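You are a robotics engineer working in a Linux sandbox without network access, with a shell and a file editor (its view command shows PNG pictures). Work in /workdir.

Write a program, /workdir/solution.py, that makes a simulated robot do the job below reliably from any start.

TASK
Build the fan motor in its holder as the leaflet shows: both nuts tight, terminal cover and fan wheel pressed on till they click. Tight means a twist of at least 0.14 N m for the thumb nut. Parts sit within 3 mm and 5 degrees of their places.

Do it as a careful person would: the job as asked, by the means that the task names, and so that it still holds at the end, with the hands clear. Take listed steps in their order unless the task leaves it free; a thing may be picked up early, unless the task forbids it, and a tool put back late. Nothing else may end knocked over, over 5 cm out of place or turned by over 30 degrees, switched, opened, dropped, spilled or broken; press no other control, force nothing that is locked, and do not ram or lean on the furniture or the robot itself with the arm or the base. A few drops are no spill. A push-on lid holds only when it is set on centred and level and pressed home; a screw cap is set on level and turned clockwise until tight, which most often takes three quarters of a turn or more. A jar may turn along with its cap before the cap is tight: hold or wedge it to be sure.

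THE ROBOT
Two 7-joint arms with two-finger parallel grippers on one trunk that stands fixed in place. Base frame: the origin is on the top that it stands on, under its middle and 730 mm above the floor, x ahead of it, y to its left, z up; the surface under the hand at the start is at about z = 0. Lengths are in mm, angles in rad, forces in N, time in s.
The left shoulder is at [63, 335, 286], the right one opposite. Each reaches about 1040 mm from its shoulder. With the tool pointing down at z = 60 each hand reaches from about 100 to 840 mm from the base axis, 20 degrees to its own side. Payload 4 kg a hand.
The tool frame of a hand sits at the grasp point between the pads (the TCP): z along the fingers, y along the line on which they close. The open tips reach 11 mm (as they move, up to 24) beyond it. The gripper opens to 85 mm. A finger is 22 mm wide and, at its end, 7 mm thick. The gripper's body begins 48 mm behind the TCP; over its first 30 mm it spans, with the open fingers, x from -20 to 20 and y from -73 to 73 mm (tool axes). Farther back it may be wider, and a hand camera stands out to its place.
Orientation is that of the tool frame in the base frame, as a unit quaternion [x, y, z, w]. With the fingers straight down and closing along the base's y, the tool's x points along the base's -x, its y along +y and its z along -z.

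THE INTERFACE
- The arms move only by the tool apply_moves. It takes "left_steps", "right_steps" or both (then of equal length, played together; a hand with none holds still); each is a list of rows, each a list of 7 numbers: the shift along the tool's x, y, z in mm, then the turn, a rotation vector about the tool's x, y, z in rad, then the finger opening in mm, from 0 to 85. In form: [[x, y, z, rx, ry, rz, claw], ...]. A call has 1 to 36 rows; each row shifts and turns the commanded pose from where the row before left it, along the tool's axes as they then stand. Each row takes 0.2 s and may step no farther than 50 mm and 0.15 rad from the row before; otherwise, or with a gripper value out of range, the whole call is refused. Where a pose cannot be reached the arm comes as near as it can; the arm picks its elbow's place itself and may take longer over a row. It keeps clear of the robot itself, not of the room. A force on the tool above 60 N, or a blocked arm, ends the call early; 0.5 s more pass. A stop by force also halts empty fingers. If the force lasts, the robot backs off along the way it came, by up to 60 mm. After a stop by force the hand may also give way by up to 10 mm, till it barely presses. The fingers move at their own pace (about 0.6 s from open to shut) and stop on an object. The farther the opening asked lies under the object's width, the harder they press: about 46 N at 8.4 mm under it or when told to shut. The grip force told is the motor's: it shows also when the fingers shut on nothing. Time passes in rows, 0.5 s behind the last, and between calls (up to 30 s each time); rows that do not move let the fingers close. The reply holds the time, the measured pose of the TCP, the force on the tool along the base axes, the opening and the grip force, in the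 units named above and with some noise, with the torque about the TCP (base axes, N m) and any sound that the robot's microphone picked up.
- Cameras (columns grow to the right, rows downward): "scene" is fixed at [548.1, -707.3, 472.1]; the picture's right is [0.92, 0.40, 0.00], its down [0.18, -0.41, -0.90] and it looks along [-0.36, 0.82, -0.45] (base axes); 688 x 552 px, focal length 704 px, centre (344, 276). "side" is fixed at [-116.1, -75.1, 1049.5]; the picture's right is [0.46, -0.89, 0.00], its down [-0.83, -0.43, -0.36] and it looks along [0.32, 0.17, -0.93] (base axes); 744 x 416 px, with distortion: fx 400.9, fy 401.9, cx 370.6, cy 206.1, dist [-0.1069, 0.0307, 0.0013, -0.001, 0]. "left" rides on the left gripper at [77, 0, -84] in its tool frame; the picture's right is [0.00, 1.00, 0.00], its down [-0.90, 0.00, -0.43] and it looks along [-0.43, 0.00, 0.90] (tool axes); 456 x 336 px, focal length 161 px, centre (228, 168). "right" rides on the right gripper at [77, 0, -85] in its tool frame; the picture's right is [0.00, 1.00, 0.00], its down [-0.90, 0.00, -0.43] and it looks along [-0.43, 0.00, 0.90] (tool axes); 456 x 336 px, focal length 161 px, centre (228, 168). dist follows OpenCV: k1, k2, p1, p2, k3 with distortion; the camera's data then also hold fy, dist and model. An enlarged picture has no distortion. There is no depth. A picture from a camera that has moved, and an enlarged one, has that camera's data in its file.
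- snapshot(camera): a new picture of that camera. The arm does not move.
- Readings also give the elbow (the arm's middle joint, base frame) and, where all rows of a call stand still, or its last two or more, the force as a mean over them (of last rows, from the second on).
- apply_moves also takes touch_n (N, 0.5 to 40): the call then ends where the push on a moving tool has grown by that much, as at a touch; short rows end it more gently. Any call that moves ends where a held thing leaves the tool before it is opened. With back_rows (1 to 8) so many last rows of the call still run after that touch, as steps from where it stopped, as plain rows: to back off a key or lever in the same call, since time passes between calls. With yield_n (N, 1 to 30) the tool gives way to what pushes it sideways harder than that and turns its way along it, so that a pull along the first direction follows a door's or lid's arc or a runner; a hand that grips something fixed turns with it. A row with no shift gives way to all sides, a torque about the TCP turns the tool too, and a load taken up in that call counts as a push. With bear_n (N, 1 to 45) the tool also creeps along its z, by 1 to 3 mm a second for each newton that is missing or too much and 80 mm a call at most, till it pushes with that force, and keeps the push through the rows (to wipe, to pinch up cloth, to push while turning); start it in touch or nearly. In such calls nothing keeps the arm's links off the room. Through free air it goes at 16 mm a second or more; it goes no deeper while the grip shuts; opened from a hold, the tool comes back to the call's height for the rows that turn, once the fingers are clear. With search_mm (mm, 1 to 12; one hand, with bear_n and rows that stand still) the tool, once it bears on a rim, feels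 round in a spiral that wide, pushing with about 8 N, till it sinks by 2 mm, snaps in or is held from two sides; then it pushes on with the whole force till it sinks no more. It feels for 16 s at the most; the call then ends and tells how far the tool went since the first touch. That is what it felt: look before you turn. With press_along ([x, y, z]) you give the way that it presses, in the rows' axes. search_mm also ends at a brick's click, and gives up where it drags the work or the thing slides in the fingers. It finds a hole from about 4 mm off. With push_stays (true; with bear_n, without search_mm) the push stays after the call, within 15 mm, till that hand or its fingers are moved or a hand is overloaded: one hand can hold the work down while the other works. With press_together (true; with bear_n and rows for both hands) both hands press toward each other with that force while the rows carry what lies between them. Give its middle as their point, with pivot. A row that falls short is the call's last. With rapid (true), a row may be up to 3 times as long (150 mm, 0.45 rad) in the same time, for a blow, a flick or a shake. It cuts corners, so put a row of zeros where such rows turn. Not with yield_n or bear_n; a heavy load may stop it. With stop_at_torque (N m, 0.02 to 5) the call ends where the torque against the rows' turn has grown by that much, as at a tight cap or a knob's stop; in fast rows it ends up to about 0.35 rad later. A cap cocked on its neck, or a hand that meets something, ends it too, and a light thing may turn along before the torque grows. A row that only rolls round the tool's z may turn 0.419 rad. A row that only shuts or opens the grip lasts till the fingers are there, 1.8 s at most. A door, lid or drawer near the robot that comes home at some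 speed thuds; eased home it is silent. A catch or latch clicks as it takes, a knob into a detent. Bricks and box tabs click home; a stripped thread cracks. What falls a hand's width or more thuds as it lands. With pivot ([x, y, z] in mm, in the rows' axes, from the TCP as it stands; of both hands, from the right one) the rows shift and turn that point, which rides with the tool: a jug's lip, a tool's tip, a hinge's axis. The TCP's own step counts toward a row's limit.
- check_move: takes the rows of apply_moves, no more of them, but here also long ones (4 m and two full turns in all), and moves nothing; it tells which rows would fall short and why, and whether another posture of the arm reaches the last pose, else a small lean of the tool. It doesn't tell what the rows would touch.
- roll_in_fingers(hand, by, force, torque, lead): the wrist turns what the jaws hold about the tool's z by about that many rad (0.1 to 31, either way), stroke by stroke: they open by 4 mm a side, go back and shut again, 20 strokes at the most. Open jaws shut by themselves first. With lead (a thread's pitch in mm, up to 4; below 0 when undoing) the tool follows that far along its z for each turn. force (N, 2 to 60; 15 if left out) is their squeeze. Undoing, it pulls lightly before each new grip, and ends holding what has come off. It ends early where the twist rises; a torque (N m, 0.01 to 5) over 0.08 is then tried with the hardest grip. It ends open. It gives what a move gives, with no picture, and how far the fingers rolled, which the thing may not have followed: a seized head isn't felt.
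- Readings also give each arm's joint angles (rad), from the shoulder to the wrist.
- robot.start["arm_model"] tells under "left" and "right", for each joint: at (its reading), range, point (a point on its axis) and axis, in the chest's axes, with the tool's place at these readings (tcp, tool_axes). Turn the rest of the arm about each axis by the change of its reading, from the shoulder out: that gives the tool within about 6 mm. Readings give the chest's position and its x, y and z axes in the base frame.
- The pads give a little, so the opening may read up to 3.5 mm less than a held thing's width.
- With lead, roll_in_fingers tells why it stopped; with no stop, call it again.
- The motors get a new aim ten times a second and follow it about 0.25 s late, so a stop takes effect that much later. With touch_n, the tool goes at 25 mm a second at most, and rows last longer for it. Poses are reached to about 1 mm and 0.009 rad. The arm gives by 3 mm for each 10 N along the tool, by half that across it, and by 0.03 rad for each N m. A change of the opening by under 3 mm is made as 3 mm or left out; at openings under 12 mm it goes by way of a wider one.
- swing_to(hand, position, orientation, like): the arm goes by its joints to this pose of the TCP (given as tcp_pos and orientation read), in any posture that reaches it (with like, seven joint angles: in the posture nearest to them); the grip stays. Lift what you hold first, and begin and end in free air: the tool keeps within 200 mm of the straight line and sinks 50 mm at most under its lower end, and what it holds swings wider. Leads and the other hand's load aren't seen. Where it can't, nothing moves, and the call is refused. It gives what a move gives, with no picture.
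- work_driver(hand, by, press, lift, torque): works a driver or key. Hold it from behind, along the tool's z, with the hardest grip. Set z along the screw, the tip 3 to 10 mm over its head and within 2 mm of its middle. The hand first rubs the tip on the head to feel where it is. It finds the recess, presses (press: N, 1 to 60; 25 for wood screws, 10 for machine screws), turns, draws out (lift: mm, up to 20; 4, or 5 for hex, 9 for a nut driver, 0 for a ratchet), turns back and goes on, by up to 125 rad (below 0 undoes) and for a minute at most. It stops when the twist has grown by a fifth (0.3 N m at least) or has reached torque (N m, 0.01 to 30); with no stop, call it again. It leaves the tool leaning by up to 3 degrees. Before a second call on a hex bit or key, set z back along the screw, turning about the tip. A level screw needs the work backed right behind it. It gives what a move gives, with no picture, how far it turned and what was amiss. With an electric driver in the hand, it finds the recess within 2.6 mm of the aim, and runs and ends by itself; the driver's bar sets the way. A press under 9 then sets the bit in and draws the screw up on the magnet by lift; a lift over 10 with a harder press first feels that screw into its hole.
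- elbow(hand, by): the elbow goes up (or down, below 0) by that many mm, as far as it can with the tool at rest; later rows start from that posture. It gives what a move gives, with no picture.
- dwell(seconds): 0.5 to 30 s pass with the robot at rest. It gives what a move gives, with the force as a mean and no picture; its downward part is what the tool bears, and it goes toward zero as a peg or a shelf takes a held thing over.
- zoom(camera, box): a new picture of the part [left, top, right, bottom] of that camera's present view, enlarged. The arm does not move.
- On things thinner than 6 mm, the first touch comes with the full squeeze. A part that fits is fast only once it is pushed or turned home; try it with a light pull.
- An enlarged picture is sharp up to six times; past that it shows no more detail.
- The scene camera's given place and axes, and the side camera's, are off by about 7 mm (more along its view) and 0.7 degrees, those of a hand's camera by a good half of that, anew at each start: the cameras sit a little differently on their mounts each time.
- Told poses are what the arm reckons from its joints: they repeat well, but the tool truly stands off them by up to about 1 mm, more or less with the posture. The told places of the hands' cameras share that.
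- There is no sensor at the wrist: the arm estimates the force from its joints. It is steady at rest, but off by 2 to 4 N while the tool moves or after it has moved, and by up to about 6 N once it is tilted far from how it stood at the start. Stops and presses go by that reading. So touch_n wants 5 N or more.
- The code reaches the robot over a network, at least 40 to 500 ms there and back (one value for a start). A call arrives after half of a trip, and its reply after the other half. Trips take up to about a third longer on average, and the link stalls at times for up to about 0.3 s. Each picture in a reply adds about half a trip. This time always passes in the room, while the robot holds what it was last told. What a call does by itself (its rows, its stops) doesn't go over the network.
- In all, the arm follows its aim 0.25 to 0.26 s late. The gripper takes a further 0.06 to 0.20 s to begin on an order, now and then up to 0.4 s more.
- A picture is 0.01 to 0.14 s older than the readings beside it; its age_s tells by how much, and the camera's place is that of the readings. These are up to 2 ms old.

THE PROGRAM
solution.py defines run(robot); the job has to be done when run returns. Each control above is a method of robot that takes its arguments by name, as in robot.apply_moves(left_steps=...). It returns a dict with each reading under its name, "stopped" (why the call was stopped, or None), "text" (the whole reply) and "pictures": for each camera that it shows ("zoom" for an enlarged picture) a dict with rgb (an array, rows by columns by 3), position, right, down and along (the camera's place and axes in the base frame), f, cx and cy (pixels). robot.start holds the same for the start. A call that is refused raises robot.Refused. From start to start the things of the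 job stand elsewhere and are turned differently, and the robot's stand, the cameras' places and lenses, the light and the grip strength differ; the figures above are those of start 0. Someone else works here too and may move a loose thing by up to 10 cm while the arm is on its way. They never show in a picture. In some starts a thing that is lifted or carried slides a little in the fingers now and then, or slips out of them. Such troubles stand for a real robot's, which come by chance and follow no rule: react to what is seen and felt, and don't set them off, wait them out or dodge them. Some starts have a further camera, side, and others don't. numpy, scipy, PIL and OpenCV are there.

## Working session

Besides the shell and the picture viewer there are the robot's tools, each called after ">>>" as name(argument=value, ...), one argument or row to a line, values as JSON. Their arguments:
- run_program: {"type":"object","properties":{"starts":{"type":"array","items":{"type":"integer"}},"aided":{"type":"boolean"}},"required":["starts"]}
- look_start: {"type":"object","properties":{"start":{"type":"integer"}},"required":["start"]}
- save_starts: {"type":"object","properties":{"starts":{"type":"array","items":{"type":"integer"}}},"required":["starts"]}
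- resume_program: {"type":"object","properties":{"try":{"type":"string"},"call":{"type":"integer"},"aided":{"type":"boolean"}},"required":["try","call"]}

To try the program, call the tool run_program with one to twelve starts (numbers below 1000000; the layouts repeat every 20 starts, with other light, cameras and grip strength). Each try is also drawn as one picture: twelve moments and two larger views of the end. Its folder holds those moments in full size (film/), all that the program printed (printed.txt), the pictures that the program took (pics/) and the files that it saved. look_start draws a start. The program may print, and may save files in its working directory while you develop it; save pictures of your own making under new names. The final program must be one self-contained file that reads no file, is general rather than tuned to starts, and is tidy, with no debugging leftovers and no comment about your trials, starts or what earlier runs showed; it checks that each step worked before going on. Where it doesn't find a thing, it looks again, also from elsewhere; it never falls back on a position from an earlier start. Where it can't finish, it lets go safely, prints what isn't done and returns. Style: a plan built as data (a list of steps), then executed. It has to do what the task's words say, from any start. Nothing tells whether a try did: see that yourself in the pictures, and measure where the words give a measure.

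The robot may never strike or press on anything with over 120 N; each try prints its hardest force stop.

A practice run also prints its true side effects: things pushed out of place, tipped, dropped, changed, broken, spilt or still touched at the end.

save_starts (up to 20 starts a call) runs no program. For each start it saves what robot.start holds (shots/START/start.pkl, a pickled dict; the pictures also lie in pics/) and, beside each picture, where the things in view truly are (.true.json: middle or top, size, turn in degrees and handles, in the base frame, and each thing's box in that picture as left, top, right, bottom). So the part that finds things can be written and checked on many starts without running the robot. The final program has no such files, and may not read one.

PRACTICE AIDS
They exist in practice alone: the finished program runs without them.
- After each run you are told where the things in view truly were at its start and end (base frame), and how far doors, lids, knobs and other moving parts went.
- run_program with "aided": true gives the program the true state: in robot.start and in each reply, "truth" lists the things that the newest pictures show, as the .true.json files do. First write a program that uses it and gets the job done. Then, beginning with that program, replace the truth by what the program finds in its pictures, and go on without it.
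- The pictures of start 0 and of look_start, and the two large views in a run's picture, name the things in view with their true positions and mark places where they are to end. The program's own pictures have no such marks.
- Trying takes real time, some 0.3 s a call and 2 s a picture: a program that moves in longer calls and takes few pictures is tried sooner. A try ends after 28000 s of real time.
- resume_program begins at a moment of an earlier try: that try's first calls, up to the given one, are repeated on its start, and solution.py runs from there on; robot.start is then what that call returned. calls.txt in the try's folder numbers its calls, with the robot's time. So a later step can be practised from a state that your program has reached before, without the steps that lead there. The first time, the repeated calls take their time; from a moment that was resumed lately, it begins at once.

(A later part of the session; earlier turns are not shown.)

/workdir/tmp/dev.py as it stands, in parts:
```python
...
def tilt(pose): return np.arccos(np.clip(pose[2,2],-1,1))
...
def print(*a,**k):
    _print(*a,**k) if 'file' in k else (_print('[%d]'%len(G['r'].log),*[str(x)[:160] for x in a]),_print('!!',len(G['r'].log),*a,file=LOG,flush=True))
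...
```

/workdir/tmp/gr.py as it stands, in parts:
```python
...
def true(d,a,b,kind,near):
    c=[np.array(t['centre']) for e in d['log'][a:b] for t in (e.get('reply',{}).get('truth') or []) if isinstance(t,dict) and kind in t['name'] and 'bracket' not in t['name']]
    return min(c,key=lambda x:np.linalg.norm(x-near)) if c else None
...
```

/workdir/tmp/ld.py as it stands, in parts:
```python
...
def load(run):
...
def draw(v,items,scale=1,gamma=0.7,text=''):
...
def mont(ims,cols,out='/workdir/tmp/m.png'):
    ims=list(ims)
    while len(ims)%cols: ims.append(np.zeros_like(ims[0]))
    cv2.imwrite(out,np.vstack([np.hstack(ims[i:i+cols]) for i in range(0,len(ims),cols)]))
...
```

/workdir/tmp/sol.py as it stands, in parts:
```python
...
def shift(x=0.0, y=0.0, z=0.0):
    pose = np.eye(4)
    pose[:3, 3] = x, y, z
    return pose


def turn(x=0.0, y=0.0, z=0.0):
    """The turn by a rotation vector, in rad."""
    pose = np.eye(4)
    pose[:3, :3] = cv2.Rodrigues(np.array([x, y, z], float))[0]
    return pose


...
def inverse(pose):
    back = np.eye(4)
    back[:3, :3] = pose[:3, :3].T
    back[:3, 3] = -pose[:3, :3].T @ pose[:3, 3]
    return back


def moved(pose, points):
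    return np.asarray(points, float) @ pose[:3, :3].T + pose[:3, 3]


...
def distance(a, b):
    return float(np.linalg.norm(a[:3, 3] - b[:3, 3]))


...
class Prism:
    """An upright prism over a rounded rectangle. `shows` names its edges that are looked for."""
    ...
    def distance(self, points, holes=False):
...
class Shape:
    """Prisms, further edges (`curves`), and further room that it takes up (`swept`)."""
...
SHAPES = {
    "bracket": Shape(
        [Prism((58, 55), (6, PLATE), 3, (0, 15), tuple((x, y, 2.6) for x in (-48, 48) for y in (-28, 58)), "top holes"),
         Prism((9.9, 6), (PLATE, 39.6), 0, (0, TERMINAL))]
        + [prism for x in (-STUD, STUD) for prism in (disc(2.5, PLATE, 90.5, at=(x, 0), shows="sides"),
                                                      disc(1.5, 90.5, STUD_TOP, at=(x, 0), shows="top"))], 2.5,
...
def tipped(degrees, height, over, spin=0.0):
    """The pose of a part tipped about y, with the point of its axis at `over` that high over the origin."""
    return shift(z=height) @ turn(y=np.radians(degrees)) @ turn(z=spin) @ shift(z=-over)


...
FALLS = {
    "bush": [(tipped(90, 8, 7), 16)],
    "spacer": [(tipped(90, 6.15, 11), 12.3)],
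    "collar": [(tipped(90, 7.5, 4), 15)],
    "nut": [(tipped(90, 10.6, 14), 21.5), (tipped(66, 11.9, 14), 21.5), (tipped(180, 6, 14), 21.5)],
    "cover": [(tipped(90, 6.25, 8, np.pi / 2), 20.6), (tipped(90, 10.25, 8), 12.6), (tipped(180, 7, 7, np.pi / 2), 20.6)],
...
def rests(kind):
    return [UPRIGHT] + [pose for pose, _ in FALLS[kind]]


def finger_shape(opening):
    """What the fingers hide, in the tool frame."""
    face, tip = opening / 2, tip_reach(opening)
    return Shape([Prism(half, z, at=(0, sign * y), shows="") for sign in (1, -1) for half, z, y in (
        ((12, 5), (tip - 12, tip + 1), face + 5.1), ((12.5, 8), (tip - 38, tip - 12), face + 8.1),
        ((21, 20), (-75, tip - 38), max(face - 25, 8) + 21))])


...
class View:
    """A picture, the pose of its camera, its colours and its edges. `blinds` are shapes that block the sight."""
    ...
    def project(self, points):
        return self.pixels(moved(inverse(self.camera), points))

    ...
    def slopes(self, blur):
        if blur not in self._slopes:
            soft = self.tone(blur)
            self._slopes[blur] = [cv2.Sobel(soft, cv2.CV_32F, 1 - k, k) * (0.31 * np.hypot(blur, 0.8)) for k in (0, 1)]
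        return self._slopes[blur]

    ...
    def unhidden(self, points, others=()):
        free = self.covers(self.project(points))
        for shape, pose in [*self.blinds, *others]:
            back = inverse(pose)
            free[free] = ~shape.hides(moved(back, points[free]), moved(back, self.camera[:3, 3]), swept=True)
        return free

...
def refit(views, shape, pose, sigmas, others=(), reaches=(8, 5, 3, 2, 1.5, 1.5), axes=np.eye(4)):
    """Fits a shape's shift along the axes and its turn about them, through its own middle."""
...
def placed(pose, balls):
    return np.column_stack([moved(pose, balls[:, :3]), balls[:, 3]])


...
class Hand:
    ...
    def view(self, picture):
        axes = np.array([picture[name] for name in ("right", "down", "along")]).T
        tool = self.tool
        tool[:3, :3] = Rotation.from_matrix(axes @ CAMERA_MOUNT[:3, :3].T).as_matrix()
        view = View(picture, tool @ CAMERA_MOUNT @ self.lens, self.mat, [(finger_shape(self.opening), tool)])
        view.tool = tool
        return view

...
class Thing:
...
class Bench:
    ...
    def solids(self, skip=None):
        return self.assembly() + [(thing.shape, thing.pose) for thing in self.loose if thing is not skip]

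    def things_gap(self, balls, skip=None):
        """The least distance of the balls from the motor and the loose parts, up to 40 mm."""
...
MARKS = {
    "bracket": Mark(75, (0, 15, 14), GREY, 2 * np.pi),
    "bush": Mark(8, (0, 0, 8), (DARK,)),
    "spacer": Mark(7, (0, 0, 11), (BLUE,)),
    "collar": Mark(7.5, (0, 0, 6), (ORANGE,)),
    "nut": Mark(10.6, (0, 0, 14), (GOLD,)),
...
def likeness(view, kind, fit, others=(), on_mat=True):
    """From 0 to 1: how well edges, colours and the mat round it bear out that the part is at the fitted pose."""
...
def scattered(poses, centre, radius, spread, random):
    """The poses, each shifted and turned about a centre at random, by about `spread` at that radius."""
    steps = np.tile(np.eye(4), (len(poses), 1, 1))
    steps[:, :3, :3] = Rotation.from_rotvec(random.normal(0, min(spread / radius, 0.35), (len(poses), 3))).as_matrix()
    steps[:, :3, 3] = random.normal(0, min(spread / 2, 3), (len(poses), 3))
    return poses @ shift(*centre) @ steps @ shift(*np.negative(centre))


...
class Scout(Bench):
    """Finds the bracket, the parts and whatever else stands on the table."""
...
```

```bash
cd /workdir && cat > tmp/t15.py <<'E'
import sys,time; sys.path.insert(0,'/workdir/tmp')
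from ld import *
import multiprocessing as mp
cv2.setNumThreads(1)
C=pickle.load(open('/workdir/tmp/hunts.pkl','rb'))
def setup(c):
    name,motor,fitted,vs,tr=c
    B=Scout.__new__(Scout); B.motor=motor; B.fitted=[Thing(*x) for x in fitted]; B.loose=[]
    views=[]
    for rgb,f,ce,cam,mat,tool in vs:
        v=View(dict(rgb=rgb,f=f,cx=ce[0]+.5,cy=ce[1]+.5),cam,mat,[(finger_shape(60),tool)]); v.tool=tool; views.append(v)
    return B,views,name[2],tr
HOLDER=Shape([Prism((75,72),(0,8),0,(0,15),shows='top bottom'),Prism((66,63),(8,13.5),0,(0,15),shows='top'),Prism((60,57),(8,13.6),0,(0,15),shows='top')],1.5)
if __name__=='__main__':
    ims=[]
    for k in (4,8,16):
        B,views,kind,tr=setup(C[k])
        for v in views[::3]:
            ims.append(draw(v,[(s,p,[o for o in B.solids() if o[1] is not p]) for s,p in B.solids()]+[(HOLDER,B.motor)],1,.6))
    mont(ims,3)
E
python tmp/t15.py
```

```text
(no output)
```

View /workdir/tmp/m.png

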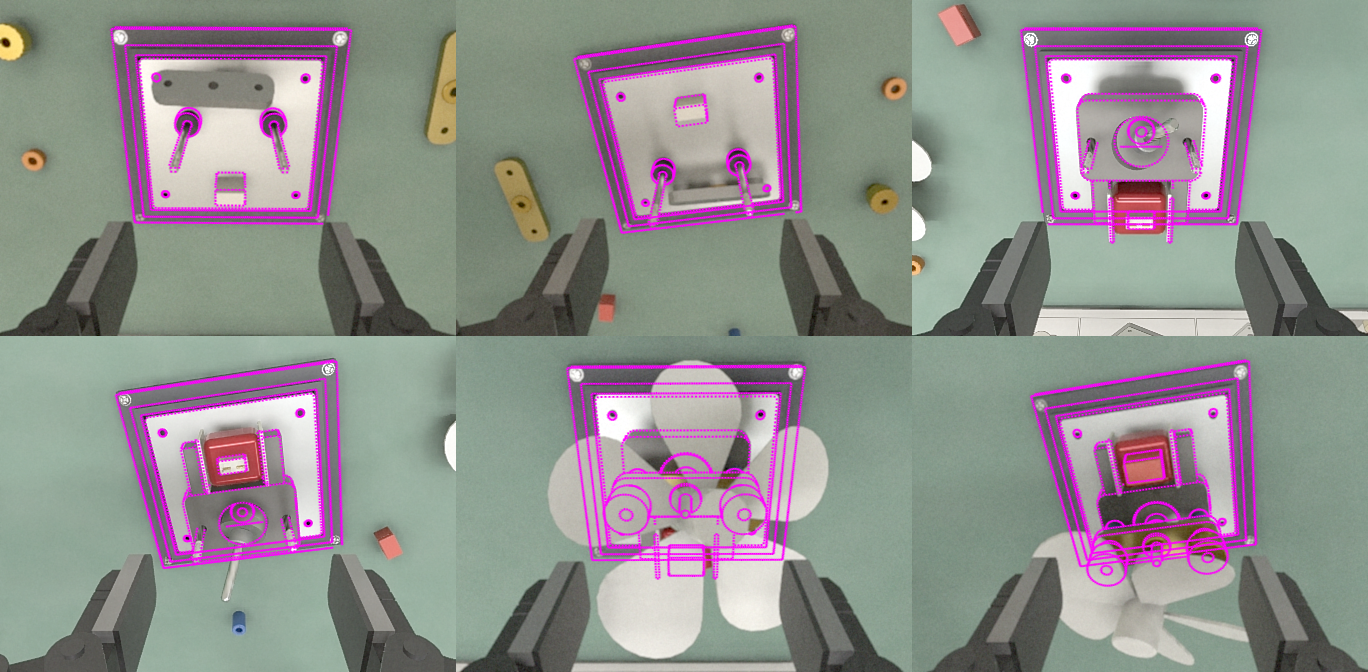

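```bash
cd /workdir && cat > tmp/t16.py <<'E'
import sys,time; sys.path.insert(0,'/workdir/tmp')
from t15 import *
import sol
FALLS['fan'].append((tipped(180,47,0),22))
HOLDER=Shape([Prism((75,72),(0,8),0,(0,15),shows='top bottom'),Prism((66,63),(8,13.5),0,(0,15),shows='top')],1.5)
def unexplained(view,solids,blur,width):
    known=np.zeros(view.rgb.shape[:2],np.uint8)
    for shape,pose in solids:
        e=view.edges(shape,pose,[o for o in solids if o[1] is not pose and o[0] is not HOLDER])
        px=np.rint(view.project(moved(pose,e[:,:3]))).astype(int); known[px[:,1],px[:,0]]=1
    keep=(ndimage.distance_transform_edt(known==0)>width).astype(np.float32)
    dx,dy=[s*keep[...,None] for s in view.slopes(0.8)]
    # oriented strengths, spread
    maps=[]
    for a in np.arange(8)*np.pi/8:
        c=np.sqrt(((dx*np.cos(a)+dy*np.sin(a))**2).mean(-1)); o=np.sqrt(((dx*np.sin(a)-dy*np.cos(a))**2).mean(-1))
        c=np.maximum(c-1.2*o-0.02,0); maps.append((c/(c+0.08)).astype(np.float32))
    return maps
def spread(maps,r):
    k=cv2.getStructuringElement(cv2.MORPH_ELLIPSE,(2*r+1,)*2)
    return np.dstack([cv2.GaussianBlur(cv2.dilate(m,k),(0,0),0.5*r+.3) for m in maps])
def merits(view,M,edges,poses,n):
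    edges=edges[::len(edges)//n+1].astype(np.float32); both=np.vstack([edges[:,:3],edges[:,:3]+edges[:,3:6]]); out=[]
    for first in range(0,len(poses),3000):
        T=(inverse(view.camera)@poses[first:first+3000]).astype(np.float32)
        L=both@T[:,:3,:3].swapaxes(1,2)+T[:,None,:3,3]
        P=L[...,:2]/L[...,2:]*np.float32(view.focal)+view.centre.astype(np.float32); p,q=np.split(P,2,1); d=q-p
        b=np.rint(np.arctan2(d[...,0],-d[...,1])*8/np.pi).astype(int)%8
        p=np.rint(p).astype(int); out.append(M[p[...,1].clip(0,M.shape[0]-1),p[...,0].clip(0,M.shape[1]-1),b].mean(1))
    return np.concatenate(out)
def search(B,views,kind,N=60000):
    shape,mark,rng=SHAPES[kind],MARKS[kind],np.random.default_rng(0)
    solids=B.solids()+[(HOLDER,B.motor)]
    maps=[unexplained(v,solids,1,2.5) for v in views]
    for v,m in zip(views,maps):
        rays=np.column_stack([(np.argwhere(m[0]>=0)[:,::-1]-v.centre)/v.focal,np.ones(m[0].size)])
        hid=~v.unhidden(moved(v.camera,rays*140)).reshape(m[0].shape); hid=ndimage.binary_dilation(hid,iterations=3)
        for x in m: x[hid]=0
    pts=moved(B.motor,rng.uniform((-100,-85,3),(100,115,140),(200000,3)))
    gap=np.min([s.distance(moved(inverse(p),pts)) for s,p in B.solids()],0)
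    pts=pts[(gap>1)&(gap<max(mark.at[2],10)+4)]
    res=[]
    for rest in rests(kind):
        edges=shape.edges(5000*rest[2,:3])
        ways=np.array([turn(z=y)@shift(*-moved(rest,mark.at))@rest for y in np.arange(0,6.3,.1)])
        poses=ways[rng.integers(0,63,N)]; poses[:,:3,3]+=pts[rng.integers(0,len(pts),N)]
        poses=scattered(poses,mark.at,shape.radius,8,rng)
        for sp,r,keep,n in ((0,5,400,30),(6,3,150,60),(4,2,60,100),(2,1,20,150)):
            if sp: poses=scattered(np.repeat(poses,25,0),mark.at,shape.radius,sp,rng)
            m=np.mean([merits(v,spread(M,r),edges,poses,n) for v,M in zip(views,maps)],0)
            o=np.argsort(-m)[:keep]; poses=poses[o]
        res.append((m[o[0]],poses[0]))
    return res
def one(k):
    B,views,kind,tr=setup(C[k]); t=time.time(); res=search(B,views,kind); t=time.time()-t
    sh=SHAPES[kind]; s=''
    for m,p in res:
        fit=refit(views,sh,p,(2,2,2,.2,.2,.2),B.solids(),(8,5,5,3,2,2,1.5,1.5)); l=np.mean([likeness(v,kind,fit,B.solids(),on_mat=False) for v in views])
        s+=' | m%.2f l%.2f n%d err %.0f tilt %.0f'%(m,l,fit.count,np.linalg.norm(moved(fit.pose,sh.middle)-tr),np.degrees(tilt(fit.pose)))
    return '%d %s %.0fs'%(k,kind,t)+s
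if __name__=='__main__':
    with mp.Pool(2) as p:
        for s in p.imap(one,[int(x) for x in sys.argv[1:]] or range(len(C))): print(s,flush=True)
E
python tmp/t16.py
```

```text
0 bush 3s | m0.77 l0.76 n290 err 61 tilt 6 | m0.69 l0.73 n289 err 61 tilt 5
1 bush 4s | m0.67 l0.51 n414 err 4 tilt 1 | m0.70 l0.67 n463 err 2 tilt 87
2 bush 4s | m0.67 l0.54 n418 err 4 tilt 3 | m0.70 l0.66 n474 err 2 tilt 86
3 bush 4s | m0.80 l0.81 n405 err 3 tilt 6 | m0.77 l0.81 n406 err 3 tilt 7
4 bridge 6s | m0.41 l0.49 n2248 err 4 tilt 12 | m0.44 l0.60 n2170 err 4 tilt 53 | m0.54 l0.66 n1363 err 1 tilt 172
5 bridge 5s | m0.43 l0.52 n2243 err 4 tilt 10 | m0.45 l0.61 n2165 err 4 tilt 53 | m0.55 l0.66 n1351 err 2 tilt 173
6 bridge 6s | m0.61 l0.91 n2163 err 1 tilt 0 | m0.46 l0.48 n1431 err 1 tilt 128 | m0.54 l0.78 n1200 err 5 tilt 180
7 stator 3s | m0.42 l0.87 n2326 err 1 tilt 24
8 rotor 6s | m0.35 l0.12 n1222 err 50 tilt 3 | m0.31 l0.31 n1048 err 41 tilt 71 | m0.31 l0.15 n1064 err 63 tilt 86
9 stator 3s | m0.34 l0.50 n2493 err 4 tilt 8
10 rotor 6s | m0.33 l0.14 n1213 err 249 tilt 7 | m0.31 l0.26 n1070 err 244 tilt 78 | m0.30 l0.15 n572 err 249 tilt 88
11 collar 4s | m0.69 l0.87 n905 err 1 tilt 1 | m0.65 l0.87 n905 err 1 tilt 1
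12 collar 6s | m0.52 l0.00 n400 err 33 tilt 77 | m0.50 l0.00 n382 err 38 tilt 83
13 strap 8s | m0.46 l0.71 n1668 err 3 tilt 15 | m0.34 l0.52 n1238 err 5 tilt 102 | m0.53 l0.91 n1310 err 2 tilt 165
14 nut 7s | m0.40 l0.00 n477 err 69 tilt 79 | m0.37 l0.00 n683 err 72 tilt 119 | m0.41 l0.00 n476 err 71 tilt 95 | m0.39 l0.00 n300 err 68 tilt 116
15 cover 7s | m0.38 l0.64 n350 err 22 tilt 25 | m0.41 l0.68 n488 err 22 tilt 72 | m0.44 l0.51 n472 err 5 tilt 81 | m0.42 l0.68 n567 err 1 tilt 98
16 fan 7s | m0.13 l0.05 n600 err 110 tilt 16 | m0.22 l0.69 n1419 err 7 tilt 27 | m0.13 l0.06 n134 err 109 tilt 162
17 fan 6s | m0.47 l0.65 n1390 err 11 tilt 0 | m0.31 l0.66 n1392 err 9 tilt 0 | m0.46 l0.69 n1312 err 5 tilt 180
```

```bash
cd /workdir && cat > tmp/t17.py <<'E'
from t16 import *
B,views,kind,tr=setup(C[8]); sh=SHAPES[kind]; rng=np.random.default_rng(1)
solids=B.solids()+[(HOLDER,B.motor)]; maps=[unexplained(v,solids,1,2.5) for v in views]
poses=np.array([shift(*tr)@shift(z=-38)]*20000); edges=sh.edges(np.array([0,0,5000.]))
e2=sh.edges(np.array([5000,0,3000.]))
print(len(edges),len(e2))
for E,name in((edges,'top'),(e2,'oblique')):
  P=np.array([p@turn(z=a) for p,a in zip(poses,rng.uniform(0,6.3,len(poses)))])
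  for sp,r,keep,n in ((10,5,400,30),(6,3,150,60),(4,2,60,100),(2,1,20,150)):
    P=scattered(np.repeat(P,25 if sp<10 else 1,0),(0,0,38),sh.radius,sp,rng)
    m=np.mean([merits(v,spread(M,r),E,P,n) for v,M in zip(views,maps)],0); o=np.argsort(-m)[:keep]; P=P[o]; print(name,r,m[o[0]].round(2),moved(P[0],sh.middle),np.degrees(tilt(P[0])))
  fit=refit(views,sh,P[0],(2,2,2,.2,.2,.2),B.solids(),(8,5,5,3,2,2,1.5,1.5)); print(fit.support,np.mean([likeness(v,kind,fit,B.solids(),on_mat=False) for v in views]),moved(fit.pose,sh.middle),np.degrees(tilt(fit.pose)))
ims=[cv2.resize(draw(v,[(sh,fit.pose,B.solids())],2,.6)[100:500,250:650],(400,400)) for v in views[:3]]+[cv2.cvtColor(cv2.resize((np.max(m,0)*255).astype(np.uint8),None,fx=2,fy=2)[100:500,250:650],8) for m in maps[:3]]
mont(ims,3)
E
cd tmp && python t17.py
```

```text
268 272
top 5 0.6 [333.59  11.62  67.5 ] 32.490699709554036
top 3 0.46 [331.8   10.83  65.89] 37.08265005726021
top 2 0.37 [331.92  12.23  66.32] 37.535609283649045
top 1 0.26 [331.85  12.38  67.03] 35.548336035533175
0.80033728453202 0.7709664905170919 [331.64  12.32  66.32] 37.3261345057267
oblique 5 0.63 [332.65  11.67  64.91] 28.817518562444
oblique 3 0.51 [332.78  12.4   65.21] 37.104409542505415
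oblique 2 0.44 [331.72  11.62  65.18] 36.60182627894056
oblique 1 0.32 [331.85  12.17  66.25] 37.00675648454932
0.812863892294791 0.78358673766802 [331.63  12.32  66.32] 37.152298373224745
```

View /workdir/tmp/m.png

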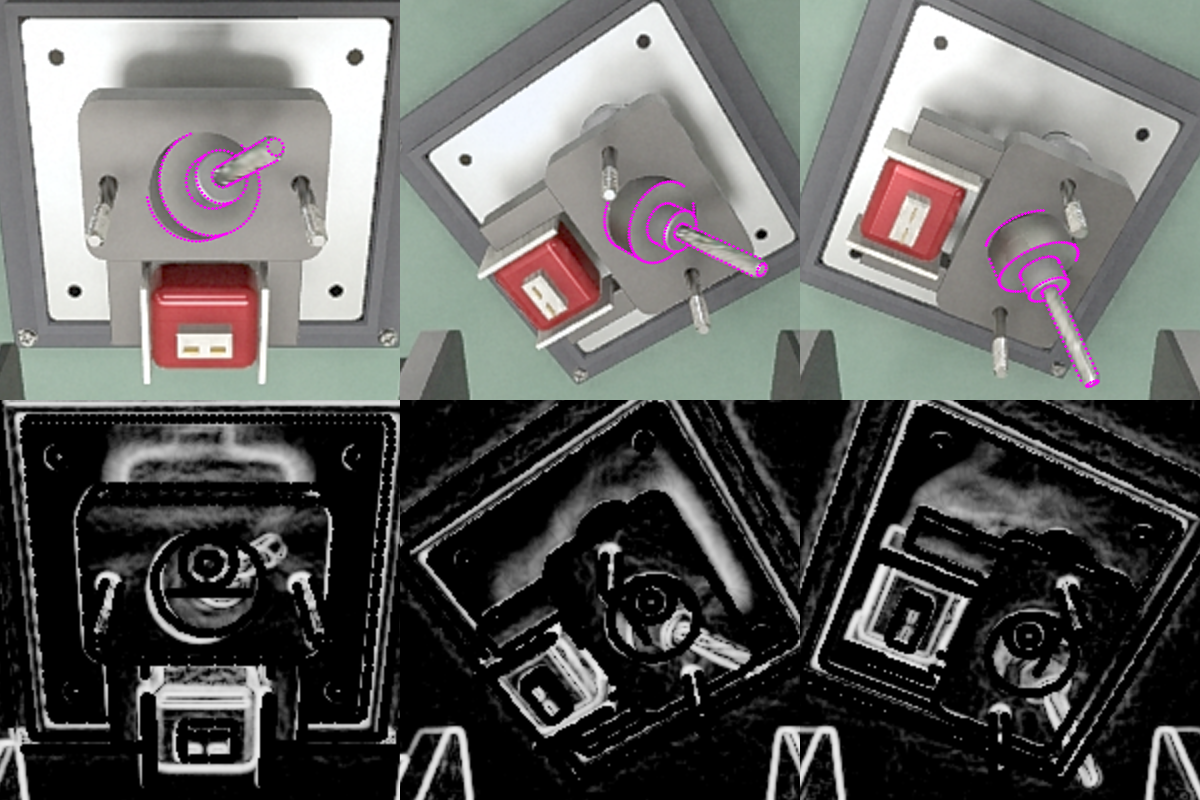

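```bash
cd /workdir && cat > tmp/t18.py <<'E'
from t16 import *
import os
MASK=int(os.environ.get('MASK',1)); N=int(os.environ.get('N',60000)); SP=float(os.environ.get('SP',14)); OBL=float(os.environ.get('OBL',0))
def search(B,views,kind):
    shape,mark,rng=SHAPES[kind],MARKS[kind],np.random.default_rng(int(os.environ.get('SEED',0)))
    solids=B.solids()+[(HOLDER,B.motor)]
    maps=[unexplained(v,solids,1,2.5 if MASK else -1) for v in views]
    pts=moved(B.motor,rng.uniform((-100,-85,3),(100,115,140),(200000,3)))
    gap=np.min([s.distance(moved(inverse(p),pts)) for s,p in B.solids()],0)
    pts=pts[(gap>1)&(gap<max(mark.at[2],10)+4)]
    res=[]
    S={r:[spread(M,r) for M in maps] for r in (5,3,2,1)}
    for rest in rests(kind)+[tipped(40,0,0)]*(kind=='rotor'):
        edges=shape.edges(5000*rest[2,:3])
        ways=np.array([turn(z=y)@shift(*-moved(rest,mark.at))@rest for y in np.arange(0,6.3,.1)])
        poses=ways[rng.integers(0,63,N)]; poses[:,:3,3]+=pts[rng.integers(0,len(pts),N)]
        for sp,r,keep,n,rep in ((SP,5,300,30,1),(6,3,100,60,30),(4,2,30,100,60),(2,1,4,150,100)):
            poses=scattered(np.repeat(poses,rep,0),mark.at,shape.radius,sp,rng)
            m=np.mean([merits(v,M,edges,poses,n) for v,M in zip(views,S[r])],0)
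            poses=poses[np.argsort(-m)]
            cells=np.floor((poses@(*mark.at,1))[:,:3]/(8 if r>1 else 25)); poses=poses[np.sort(np.unique(cells,axis=0,return_index=True)[1])[:3*keep]]
            balls=(poses@np.c_[shape.balls[::3,:3],shape.balls[::3,3]].T).swapaxes(1,2)[...,:3]
            gap=np.min([s.distance(moved(inverse(p),balls)) for s,p in B.solids()]+[balls[...,2]],(0,2))
            poses=poses[gap>-1.5*r-1][:keep]
            if not len(poses): break
        res+=list(poses)
    return res
def one(k):
    B,views,kind,tr=setup(C[k]); t=time.time(); res=search(B,views,kind); t1=time.time()-t
    sh=SHAPES[kind]; s=[]
    for p in res:
        fit=refit(views,sh,p,(2,2,2,.2,.2,.2),B.solids(),(8,5,5,3,2,2,1.5,1.5)); l=np.mean([likeness(v,kind,fit,B.solids(),on_mat=False) for v in views])
        gap=min(B.things_gap(placed(fit.pose,sh.balls)),placed(fit.pose,sh.balls)[:,2].min())
        s.append((fit.count*(l-.4),'l%.2f n%d e%.0f t%.0f g%.0f'%(l,fit.count,np.linalg.norm(moved(fit.pose,sh.middle)-tr),np.degrees(tilt(fit.pose)),gap)))
    return '%d %s %.0f+%.0fs '%(k,kind,t1,time.time()-t-t1)+' | '.join(x for _,x in sorted(s,reverse=True)[:3])
if __name__=='__main__':
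    with mp.Pool(2) as p:
        for s in p.imap(one,[int(x) for x in sys.argv[1:]] or range(len(C))): print(s,flush=True)
E
cd tmp; echo mask; MASK=1 python t18.py 1 4 6 7 8 9 10 12 13 14 15 16 17; echo nomask;  MASK=0 python t18.py 1 4 6 7 8 9 10 12 13 14 15 16 17
```

```text
mask
1 bush 3+1s l0.73 n484 e126 t1 g-1 | l0.72 n484 e126 t2 g-1 | l0.66 n462 e2 t91 g-3
4 bridge 5+2s l0.86 n1439 e2 t127 g-3 | l0.85 n1473 e2 t127 g-2 | l0.85 n1469 e2 t127 g-2
6 bridge 5+1s l0.91 n2164 e1 t0 g-2 | l0.91 n2163 e1 t0 g-2 | l0.91 n2163 e1 t0 g-2
7 stator 2+1s l0.87 n2326 e1 t24 g-2 | l0.87 n2326 e1 t24 g-2 | l0.35 n2106 e14 t1 g-5
8 rotor 7+2s l0.78 n1323 e1 t37 g-3 | l0.77 n1322 e1 t37 g-3 | l0.77 n1323 e1 t37 g-3
9 stator 3+1s l0.50 n2490 e4 t8 g-4 | l0.49 n2527 e3 t6 g-5 | l0.38 n2552 e12 t27 g-4
10 rotor 7+2s l0.37 n1112 e230 t11 g-2 | l0.29 n568 e252 t76 g-6 | l0.27 n487 e255 t61 g-5
12 collar 4+1s l0.84 n701 e1 t1 g-1 | l0.00 n117 e64 t84 g-4 | l0.00 n136 e36 t100 g-2
13 strap 6+2s l0.91 n1310 e2 t165 g-4 | l0.71 n1668 e3 t15 g-2 | l0.71 n1669 e3 t15 g-2
14 nut 6+2s l0.83 n475 e1 t9 g-2 | l0.82 n474 e1 t8 g-2 | l0.80 n469 e1 t8 g-2
15 cover 7+2s l0.77 n450 e1 t2 g-1 | l0.67 n584 e1 t99 g-1 | l0.50 n549 e18 t54 g-4
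16 fan 6+2s l0.69 n1418 e0 t27 g-1 | l0.69 n1419 e7 t27 g1 | l0.69 n1418 e7 t27 g1
17 fan 6+2s l0.69 n1312 e5 t180 g1 | l0.69 n1310 e3 t180 g1 | l0.66 n1390 e9 t0 g-7
nomask
1 bush 3+1s l0.73 n485 e126 t2 g-1 | l0.68 n466 e2 t87 g-3 | l0.65 n464 e2 t90 g-3
4 bridge 5+2s l0.85 n1473 e2 t127 g-2 | l0.60 n2172 e4 t53 g-2 | l0.60 n2170 e4 t53 g-2
6 bridge 5+1s l0.91 n2163 e1 t0 g-2 | l0.91 n2163 e1 t0 g-2 | l0.78 n1178 e5 t179 g-6
7 stator 2+1s l0.87 n2326 e1 t24 g-2 | l0.87 n2326 e1 t24 g-2 | l0.87 n2326 e1 t24 g-2
8 rotor 7+2s l0.78 n1312 e1 t36 g-3 | l0.77 n1314 e1 t37 g-3 | l0.45 n565 e47 t101 g-5
9 stator 3+1s l0.50 n2492 e4 t8 g-4 | l0.37 n2453 e7 t11 g-2 | l0.35 n2363 e21 t9 g-3
10 rotor 7+2s l0.56 n853 e226 t174 g-5 | l0.43 n628 e228 t2 g-4 | l0.41 n1235 e233 t8 g-2
12 collar 4+1s l0.84 n701 e1 t1 g-1 | l0.84 n701 e1 t2 g-1 | l0.01 n399 e48 t104 g-4
13 strap 6+2s l0.71 n1669 e3 t15 g-2 | l0.71 n1668 e3 t15 g-2 | l0.44 n1150 e28 t165 g-2
14 nut 7+2s l0.84 n468 e1 t7 g-2 | l0.81 n471 e1 t8 g-2 | l0.00 n223 e42 t89 g-3
15 cover 7+2s l0.53 n521 e16 t99 g-5 | l0.44 n525 e17 t25 g-5 | l0.31 n445 e14 t18 g-1
16 fan 6+2s l0.69 n1418 e7 t27 g1 | l0.69 n1420 e4 t27 g-0 | l0.60 n1380 e10 t153 g4
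17 fan 6+2s l0.69 n1312 e5 t180 g1 | l0.69 n1311 e3 t180 g1 | l0.68 n1314 e5 t179 g1
```

```bash
cd /workdir && cp -r src tmp/src_ctx7a && cat tmp/ed.py && cat src/d_arms.py && cat tmp/fake.py tmp/dry.py && python - <<'E'
import json,glob
for t in json.load(open(glob.glob('/workdir/shots/0/pics/*scene*.true.json')[0]))['things']: print(t['name'],t.get('centre'),t.get('size'))
E
```

```text
def sub(path,*pairs):
    path='/workdir/'+path; s=open(path).read()
    for a,b in pairs:
        assert s.count(a)==1,(path,a,s.count(a))
        s=s.replace(a,b)
    open(path,'w').write(s)
# ---------------------------------------------------------------- the robot's own shape and reach

CAMERA_MOUNT = np.array([[0.0, -0.9027, -0.4303, 77.0],
                         [1.0, 0.0, 0.0, 0.0],
                         [0.0, -0.4303, 0.9027, -84.4],
                         [0.0, 0.0, 0.0, 1.0]])
CAMERA_MOUNT[:3, :3] = Rotation.from_matrix(CAMERA_MOUNT[:3, :3]).as_matrix()
WRIST_BEHIND_TCP = 309.0


def tip_reach(opening):
    """How far the finger tips stand beyond the TCP: the fingers swing on links."""
    return np.sqrt(57.5 ** 2 - (opening / 2 - 5.7) ** 2) - 33.2


def finger_balls(opening):
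    """Balls (x, y, z, radius) that fill the two fingers, in the tool frame."""
    face, tip = opening / 2, tip_reach(opening)
    side = [(x, face + 3.5, tip - 3.5, 3.5) for x in (-7.5, -2.5, 2.5, 7.5)]
    side += [(x, face + 5, tip - 11, 5) for x in (-6, 0, 6)]
    side += [(x, face + 7, tip - z, 7) for x in (-4, 4) for z in (21, 32)]
    side += [(0, face + 16, tip - 47, 16), (0, face + 28, tip - 55, 15), (0, 42 + opening / 8, -65, 23), (0, 17, -72, 20)]
    return np.array([(x, sign * y, z, r) for x, y, z, r in side for sign in (1, -1)])


HAND_BALLS = np.array([(0, 0, -85, 25), (0, 0, -112, 42), (0, 0, -150, 42), (0, 0, -190, 42), (0, 0, -230, 42),
                       (0, 0, -270, 45), (0, 0, -309, 50), (82, 0, -94, 22), (55, 0, -110, 15),
                       (-52, 0, -100, 28), (60, 25, -180, 28), (60, -25, -180, 28)], float)


def rod(start, end, radius, spacing=25.0):
    start, end = np.asarray(start, float), np.asarray(end, float)
    centres = np.linspace(start, end, int(np.linalg.norm(end - start) / spacing) + 2)
    return np.column_stack([centres, np.full(len(centres), radius)])


def placed(pose, balls):
    return np.column_stack([moved(pose, balls[:, :3]), balls[:, 3]])


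def gap(balls, others):
    """The least distance between two sets of balls; the first set may have leading batch axes."""
    flat = balls.reshape(-1, 4)
    squares = (flat[:, :3] ** 2).sum(1)[:, None] + (others[:, :3] ** 2).sum(1) - 2 * flat[:, :3] @ others[:, :3].T
    gaps = (np.sqrt(np.maximum(squares, 0)) - others[:, 3]).min(1) - flat[:, 3]
    return gaps.reshape(balls.shape[:-1]).min(-1)


MAST_BALLS = np.vstack([rod((0, 0, 5), (0, 0, 60), 48), rod((-13, 0, 108), (-150, 0, 730), 23),
                        [(-170, 0, 800, 130)]] + [rod((-110, y, 99), (58, y, 99), 13, 12) for y in (-17, 0, 17)])


class Arm:
    """Kinematics of one arm, from the model that the robot gives at the start."""

    def __init__(self, side, start):
        model = start["arm_model"][side]
        chest, axes = np.array(start["chest position"]), np.array(start["chest axes"])
        self.zero = np.array(model["at"])
        self.limits = np.array(model["range"])
        self.points = chest + np.array(model["point"]) @ axes
        self.axes = unit(np.array(model["axis"]) @ axes)
        self.tool = shift(*(chest + np.array(model["tcp"]) @ axes))
        self.tool[:3, :3] = Rotation.from_matrix((np.array(model["tool_axes"]) @ axes).T).as_matrix()
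        self.shoulder = np.array([*self.points[0, :2], self.points[1, 2]])
        self.column = np.vstack([rod((*self.shoulder[:2], 0), self.shoulder, 50), (*self.shoulder, 68)])

    def chain(self, joints):
        """The tool pose, and a point on each joint's axis with that axis."""
        pose, points, axes = np.eye(4), [], []
        for point, axis, angle in zip(self.points, self.axes, np.asarray(joints) - self.zero):
            points.append(pose[:3, :3] @ point + pose[:3, 3])
            axes.append(pose[:3, :3] @ axis)
            link = turn(*(axis * angle))
            link[:3, 3] = point - link[:3, :3] @ point
            pose = pose @ link
        return pose @ self.tool, np.array(points), np.array(axes)

    def links(self, joints):
        """The tool pose and balls that fill the upper arm and the forearm."""
        tool, points, _ = self.chain(joints)
        return tool, rod(points[1], points[3], 50, 35), rod(points[3], points[5], 47, 35)

    @functools.lru_cache(8)
    def balls(self, joints):
        tool, upper, fore = self.links(joints)
        return np.vstack([self.column, upper, fore, placed(tool, HAND_BALLS), placed(tool, finger_balls(85)[-8:])])

    def across(self, wrist):
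        """The level direction at right angles to the arm's plane."""
        return unit(np.cross((0, 0, 1), wrist - self.shoulder))

    def elbow_out(self, joints):
        tool, points, _ = self.chain(joints)
        return (points[3] - self.shoulder) @ self.across(moved(tool, (0, 0, -WRIST_BEHIND_TCP)))

    def in_reach(self, wrists):
        span = np.linalg.norm(wrists - self.shoulder, axis=-1)
        return (span > 268) & (span < 712)

    def solve(self, tool, elbow_out=0.0, near=None):
        """Joint angles for a tool pose, the elbow up and that far beside the arm's plane. None if out of reach."""
        wrist = moved(tool, (0, 0, -WRIST_BEHIND_TCP))
        if not self.in_reach(wrist):
            return None
        ahead, across = wrist - self.shoulder, self.across(wrist)
        if near is None:
            joints = np.array([np.arctan2(ahead[1], ahead[0]) * np.sign(self.axes[0, 2]), 0.5, 0, 1.7, 0, 0.94, 0])
            reached, _, axes = self.chain(joints)
            joints[6] = np.arctan2(np.cross(reached[:3, 0], tool[:3, 0]) @ axes[6], reached[:3, 0] @ tool[:3, 0])
        else:
            joints = np.array(near, float)
        for _ in range(40):
            reached, points, axes = self.chain(joints)
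            error = np.r_[tool[:3, 3] - reached[:3, 3], 300 * rotation_vector(tool @ inverse(reached)),
                          elbow_out - (points[3] - self.shoulder) @ across]
            if np.abs(error).max() < 0.5:
                break
            elbow = np.r_[np.cross(axes[:3], points[3] - points[:3]) @ across, np.zeros(4)]
            slope = np.vstack([np.cross(axes, reached[:3, 3] - points).T, 300 * axes.T, elbow])
            step = np.linalg.solve(slope.T @ slope + 100 * np.eye(7), slope.T @ error)
            joints += step * min(1.0, 0.4 / np.abs(step).max())
        if near is None:
            joints[6] = (joints[6] + np.pi) % (2 * np.pi) - np.pi
        margin = np.array([0.3, 0.3, 0.3, 0.04, 0.3, 0.1, 0.12])
        within = np.all((joints > self.limits[:, 0] + margin) & (joints < self.limits[:, 1] - margin))
        return joints if within and joints[5] > 0.2 and np.abs(error[:6]).max() < 2 else None
# kinematic stand-in for dry runs: no physics, blank pictures
import pickle,numpy as np,sys
sys.path.insert(0,'/workdir/tmp')
from sol import *
class Fake:
    class Refused(Exception): pass
    def __init__(s,start):
        s.start=start; s.R={k:v for k,v in start.items() if k!='pictures'}; s.arm={k:Arm(k,start) for k in('left','right')}
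        s.T={}
        for k in s.arm:
            T=shift(*start[k+'_tcp_pos']);T[:3,:3]=Rotation.from_quat(start[k+'_orientation']).as_matrix(); s.T[k]=T
    def rep(s,**kw):
        for k,T in s.T.items(): s.R[k+'_tcp_pos']=T[:3,3].tolist(); s.R[k+'_orientation']=Rotation.from_matrix(T[:3,:3]).as_quat().tolist()
        return dict(s.R,stopped=None,text='',pictures={})|kw
    def apply_moves(s,**kw):
        for k in s.arm:
            for r in kw.get(k+'_steps',[]):
                assert np.linalg.norm(r[:3])<=50.01 and len(kw[k+'_steps'])<=36
                s.T[k]=s.T[k]@twist(r); s.R[k+'_gripper_width']=r[6]; s.R['time']+=.2
                q=np.array(s.R[k+'_joint angles']); q=s.arm[k].solve(s.T[k],s.arm[k].elbow_out(q),q)
                if q is None: print('FAKE: out of reach',k,s.T[k][:3,3])
                else: s.R[k+'_joint angles']=q.tolist()
        s.R['time']+=.7
        return s.rep()
    def swing_to(s,hand,position,orientation,like):
        T=shift(*position);T[:3,:3]=Rotation.from_quat(orientation).as_matrix(); s.T[hand]=T
        s.R['time']+=1+np.abs(np.subtract(like,s.R[hand+'_joint angles'])).max()/.36; s.R[hand+'_joint angles']=like; return s.rep()
    def zoom(s,camera,box):
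        C=s.T[camera]@CAMERA_MOUNT; k=456/(box[2]-box[0]); p=s.start['pictures'][camera]
        return s.rep(pictures={'zoom':dict(rgb=np.zeros((336,456,3),np.uint8),position=C[:3,3],right=C[:3,0],down=C[:3,1],along=C[:3,2],f=p['f']*k,cx=(p['cx']-box[0])*k,cy=(p['cy']-box[1])*k)})
import sys,os,time,json,glob,io,contextlib; sys.path.insert(0,'/workdir/tmp')
import ld, sol
from fake import *
from multiprocessing import Pool
from ld import tilt, heading
BR={15:(289,60),16:(339,10),19:(339,60),5:(239,60),6:(339,10),10:(339,10),11:(339,-40)}
class F2(Fake):
    def apply_moves(s,**kw):
        if 'touch_n' in kw and kw.get('left_steps',kw.get('right_steps'))[0][2]<1.6 : pass
        return super().apply_moves(**kw)|dict(heard='snap' if 'bear_n' in kw else None)
    def roll_in_fingers(s,**kw): s.R['time']+=13; return s.rep(text='rose to the torque')
def fe(sights,sigmas,reaches): return Fit(np.zeros(len(sigmas)),1.,100)
def one(L):
    T=ld.truth(L); b=[P for k,P in T if k=='bracket']
    if not b and L not in BR: return f'{L} no bracket'
    motor=b[0] if b else standing(*BR[L],-np.pi/2)
    runs=glob.glob(f'/workdir/runs/00[89]_start{L}')
    start=pickle.load(open(f'/workdir/shots/{L}/start.pkl','rb'))
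    sol.fit_edges=fe; sol.likeness=lambda *a,**k:1.; sol.search_edges=lambda v,e,poses,b: min(poses,key=lambda p:distance(p,np.mean(poses,0))) if len(poses)==225 or len(poses)==441 else poses[2] if len(poses)<1000 else poses[5*132+3*11+5]
    sol.Hand.grips=property(lambda h: h.holding is not None or getattr(h,'_g',0)>0)
    out=[]
    def fb(s,step):
        s.look_round(STATIONS[0]); s.motor=motor
        for h in reversed(s.hands): s.calibrate(h)
    def fp(s,step=None):
        if s.fitted or s.loose: return
        s.loose=[Thing(k,P@shift(x=-3.6*(k=='fan'))) for k,P in T if k!='bracket']
        if s.missing: out.append(f'missing {dict(s.missing)}')
        if 0:
            d,o=ld.load(runs[0]); s.views=[]
            for x in o:
                if x['tag']=='survey':
                    h=s.hands[x['side']=='right']; q=np.array(x['R'][h.side+'_joint angles']); ot=s.other(h)
                    s.views.append((h,ld.view(x),np.vstack([MAST_BALLS,h.arm.column,*h.arm.links(q)[1:],ot.arm.balls(tuple(x['R'][ot.side+'_joint angles']))])))
            s.map_clutter(); np.save(f'/workdir/tmp/dry/cl{L}.npy',(s.clutter<-3).sum(2))
    pk=sol.Carrier.__dict__.get('_pk') or sol.Carrier.pick; sol.Carrier._pk=pk
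    def pick(s,g):
        out.append(f"{g.thing.kind[:3]}{g.hand.side[0].upper()}"+(f"{180-np.degrees(tilt(g.tool)):.0f}" if tilt(g.tool)<3.1 else '')+('*' if g.goal[2,3]<5 else '')+('E' if g.grip.cost else ''))
        h=g.hand; go=h.go
        def go2(*a,**k):
            r=go(*a,**k)
            if k.get('claw')==g.grip.width-g.grip.squeeze: h._g=1; h.readings[h.side+'_gripper_width']=g.grip.width
            return r
        h.go=go2
        try: pk(s,g)
        finally: del h.go; h._g=0
    sol.Scout.find_bracket=fb; sol.Scout.find_parts=fp; sol.Carrier.pick=pick
    sol.Builder.height_on_motor=lambda s,h,k,p,hi: 0.; sol.Scout.inspect=lambda s,t: None
    r=F2(start); t=time.time(); buf=io.StringIO()
    with contextlib.redirect_stdout(buf): sol.run(r)
    msg=list(dict.fromkeys(buf.getvalue().strip().split('\n')))
    return f"{L} t={r.R['time']:.0f} cpu={time.time()-t:.0f} "+' '.join(out)+' '+' / '.join(m[:90] for m in msg[:4])
if __name__=='__main__':
    for x in Pool(2).imap(one,[int(a) for a in sys.argv[1:]] or range(20)): print(x,flush=True)
rubber bush [235.0, 150.0, 6.0] [16.0, 16.0, 12.0]
blue spacer [234.0, -96.0, 10.0] [12.0, 12.0, 19.0]
rubber bush [234.0, 312.0, 6.0] [16.0, 16.0, 12.0]
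blue spacer [108.0, -1.0, 10.0] [12.0, 12.0, 19.0]
grey bearing bridge [141.0, 420.0, 7.0] [76.0, 22.0, 14.0]
stator [420.0, 255.0, 15.0] [72.0, 88.0, 30.0]
rotor [404.0, 385.0, 38.0] [30.0, 30.0, 76.0]
orange thrust collar [239.0, -195.0, 4.0] [15.0, 15.0, 8.0]
gold bearing strap [107.0, -129.0, 6.0] [76.0, 22.0, 11.0]
thumb nut [321.0, 276.0, 10.0] [22.0, 22.0, 20.0]
thumb nut [425.0, -11.0, 10.0] [22.0, 22.0, 20.0]
terminal cover [198.0, -199.0, 7.0] [21.0, 13.0, 14.0]
fan wheel [458.0, -138.0, 24.0] [117.0, 120.0, 48.0]
fan bracket [354.0, 110.0, 49.0] [116.0, 110.0, 86.0]
roller carton [639.0, 460.0, 28.0] [80.0, 60.0, 55.0]
leaflet [623.0, 176.0, 133.0] [420.0, 193.0, 265.0]
```

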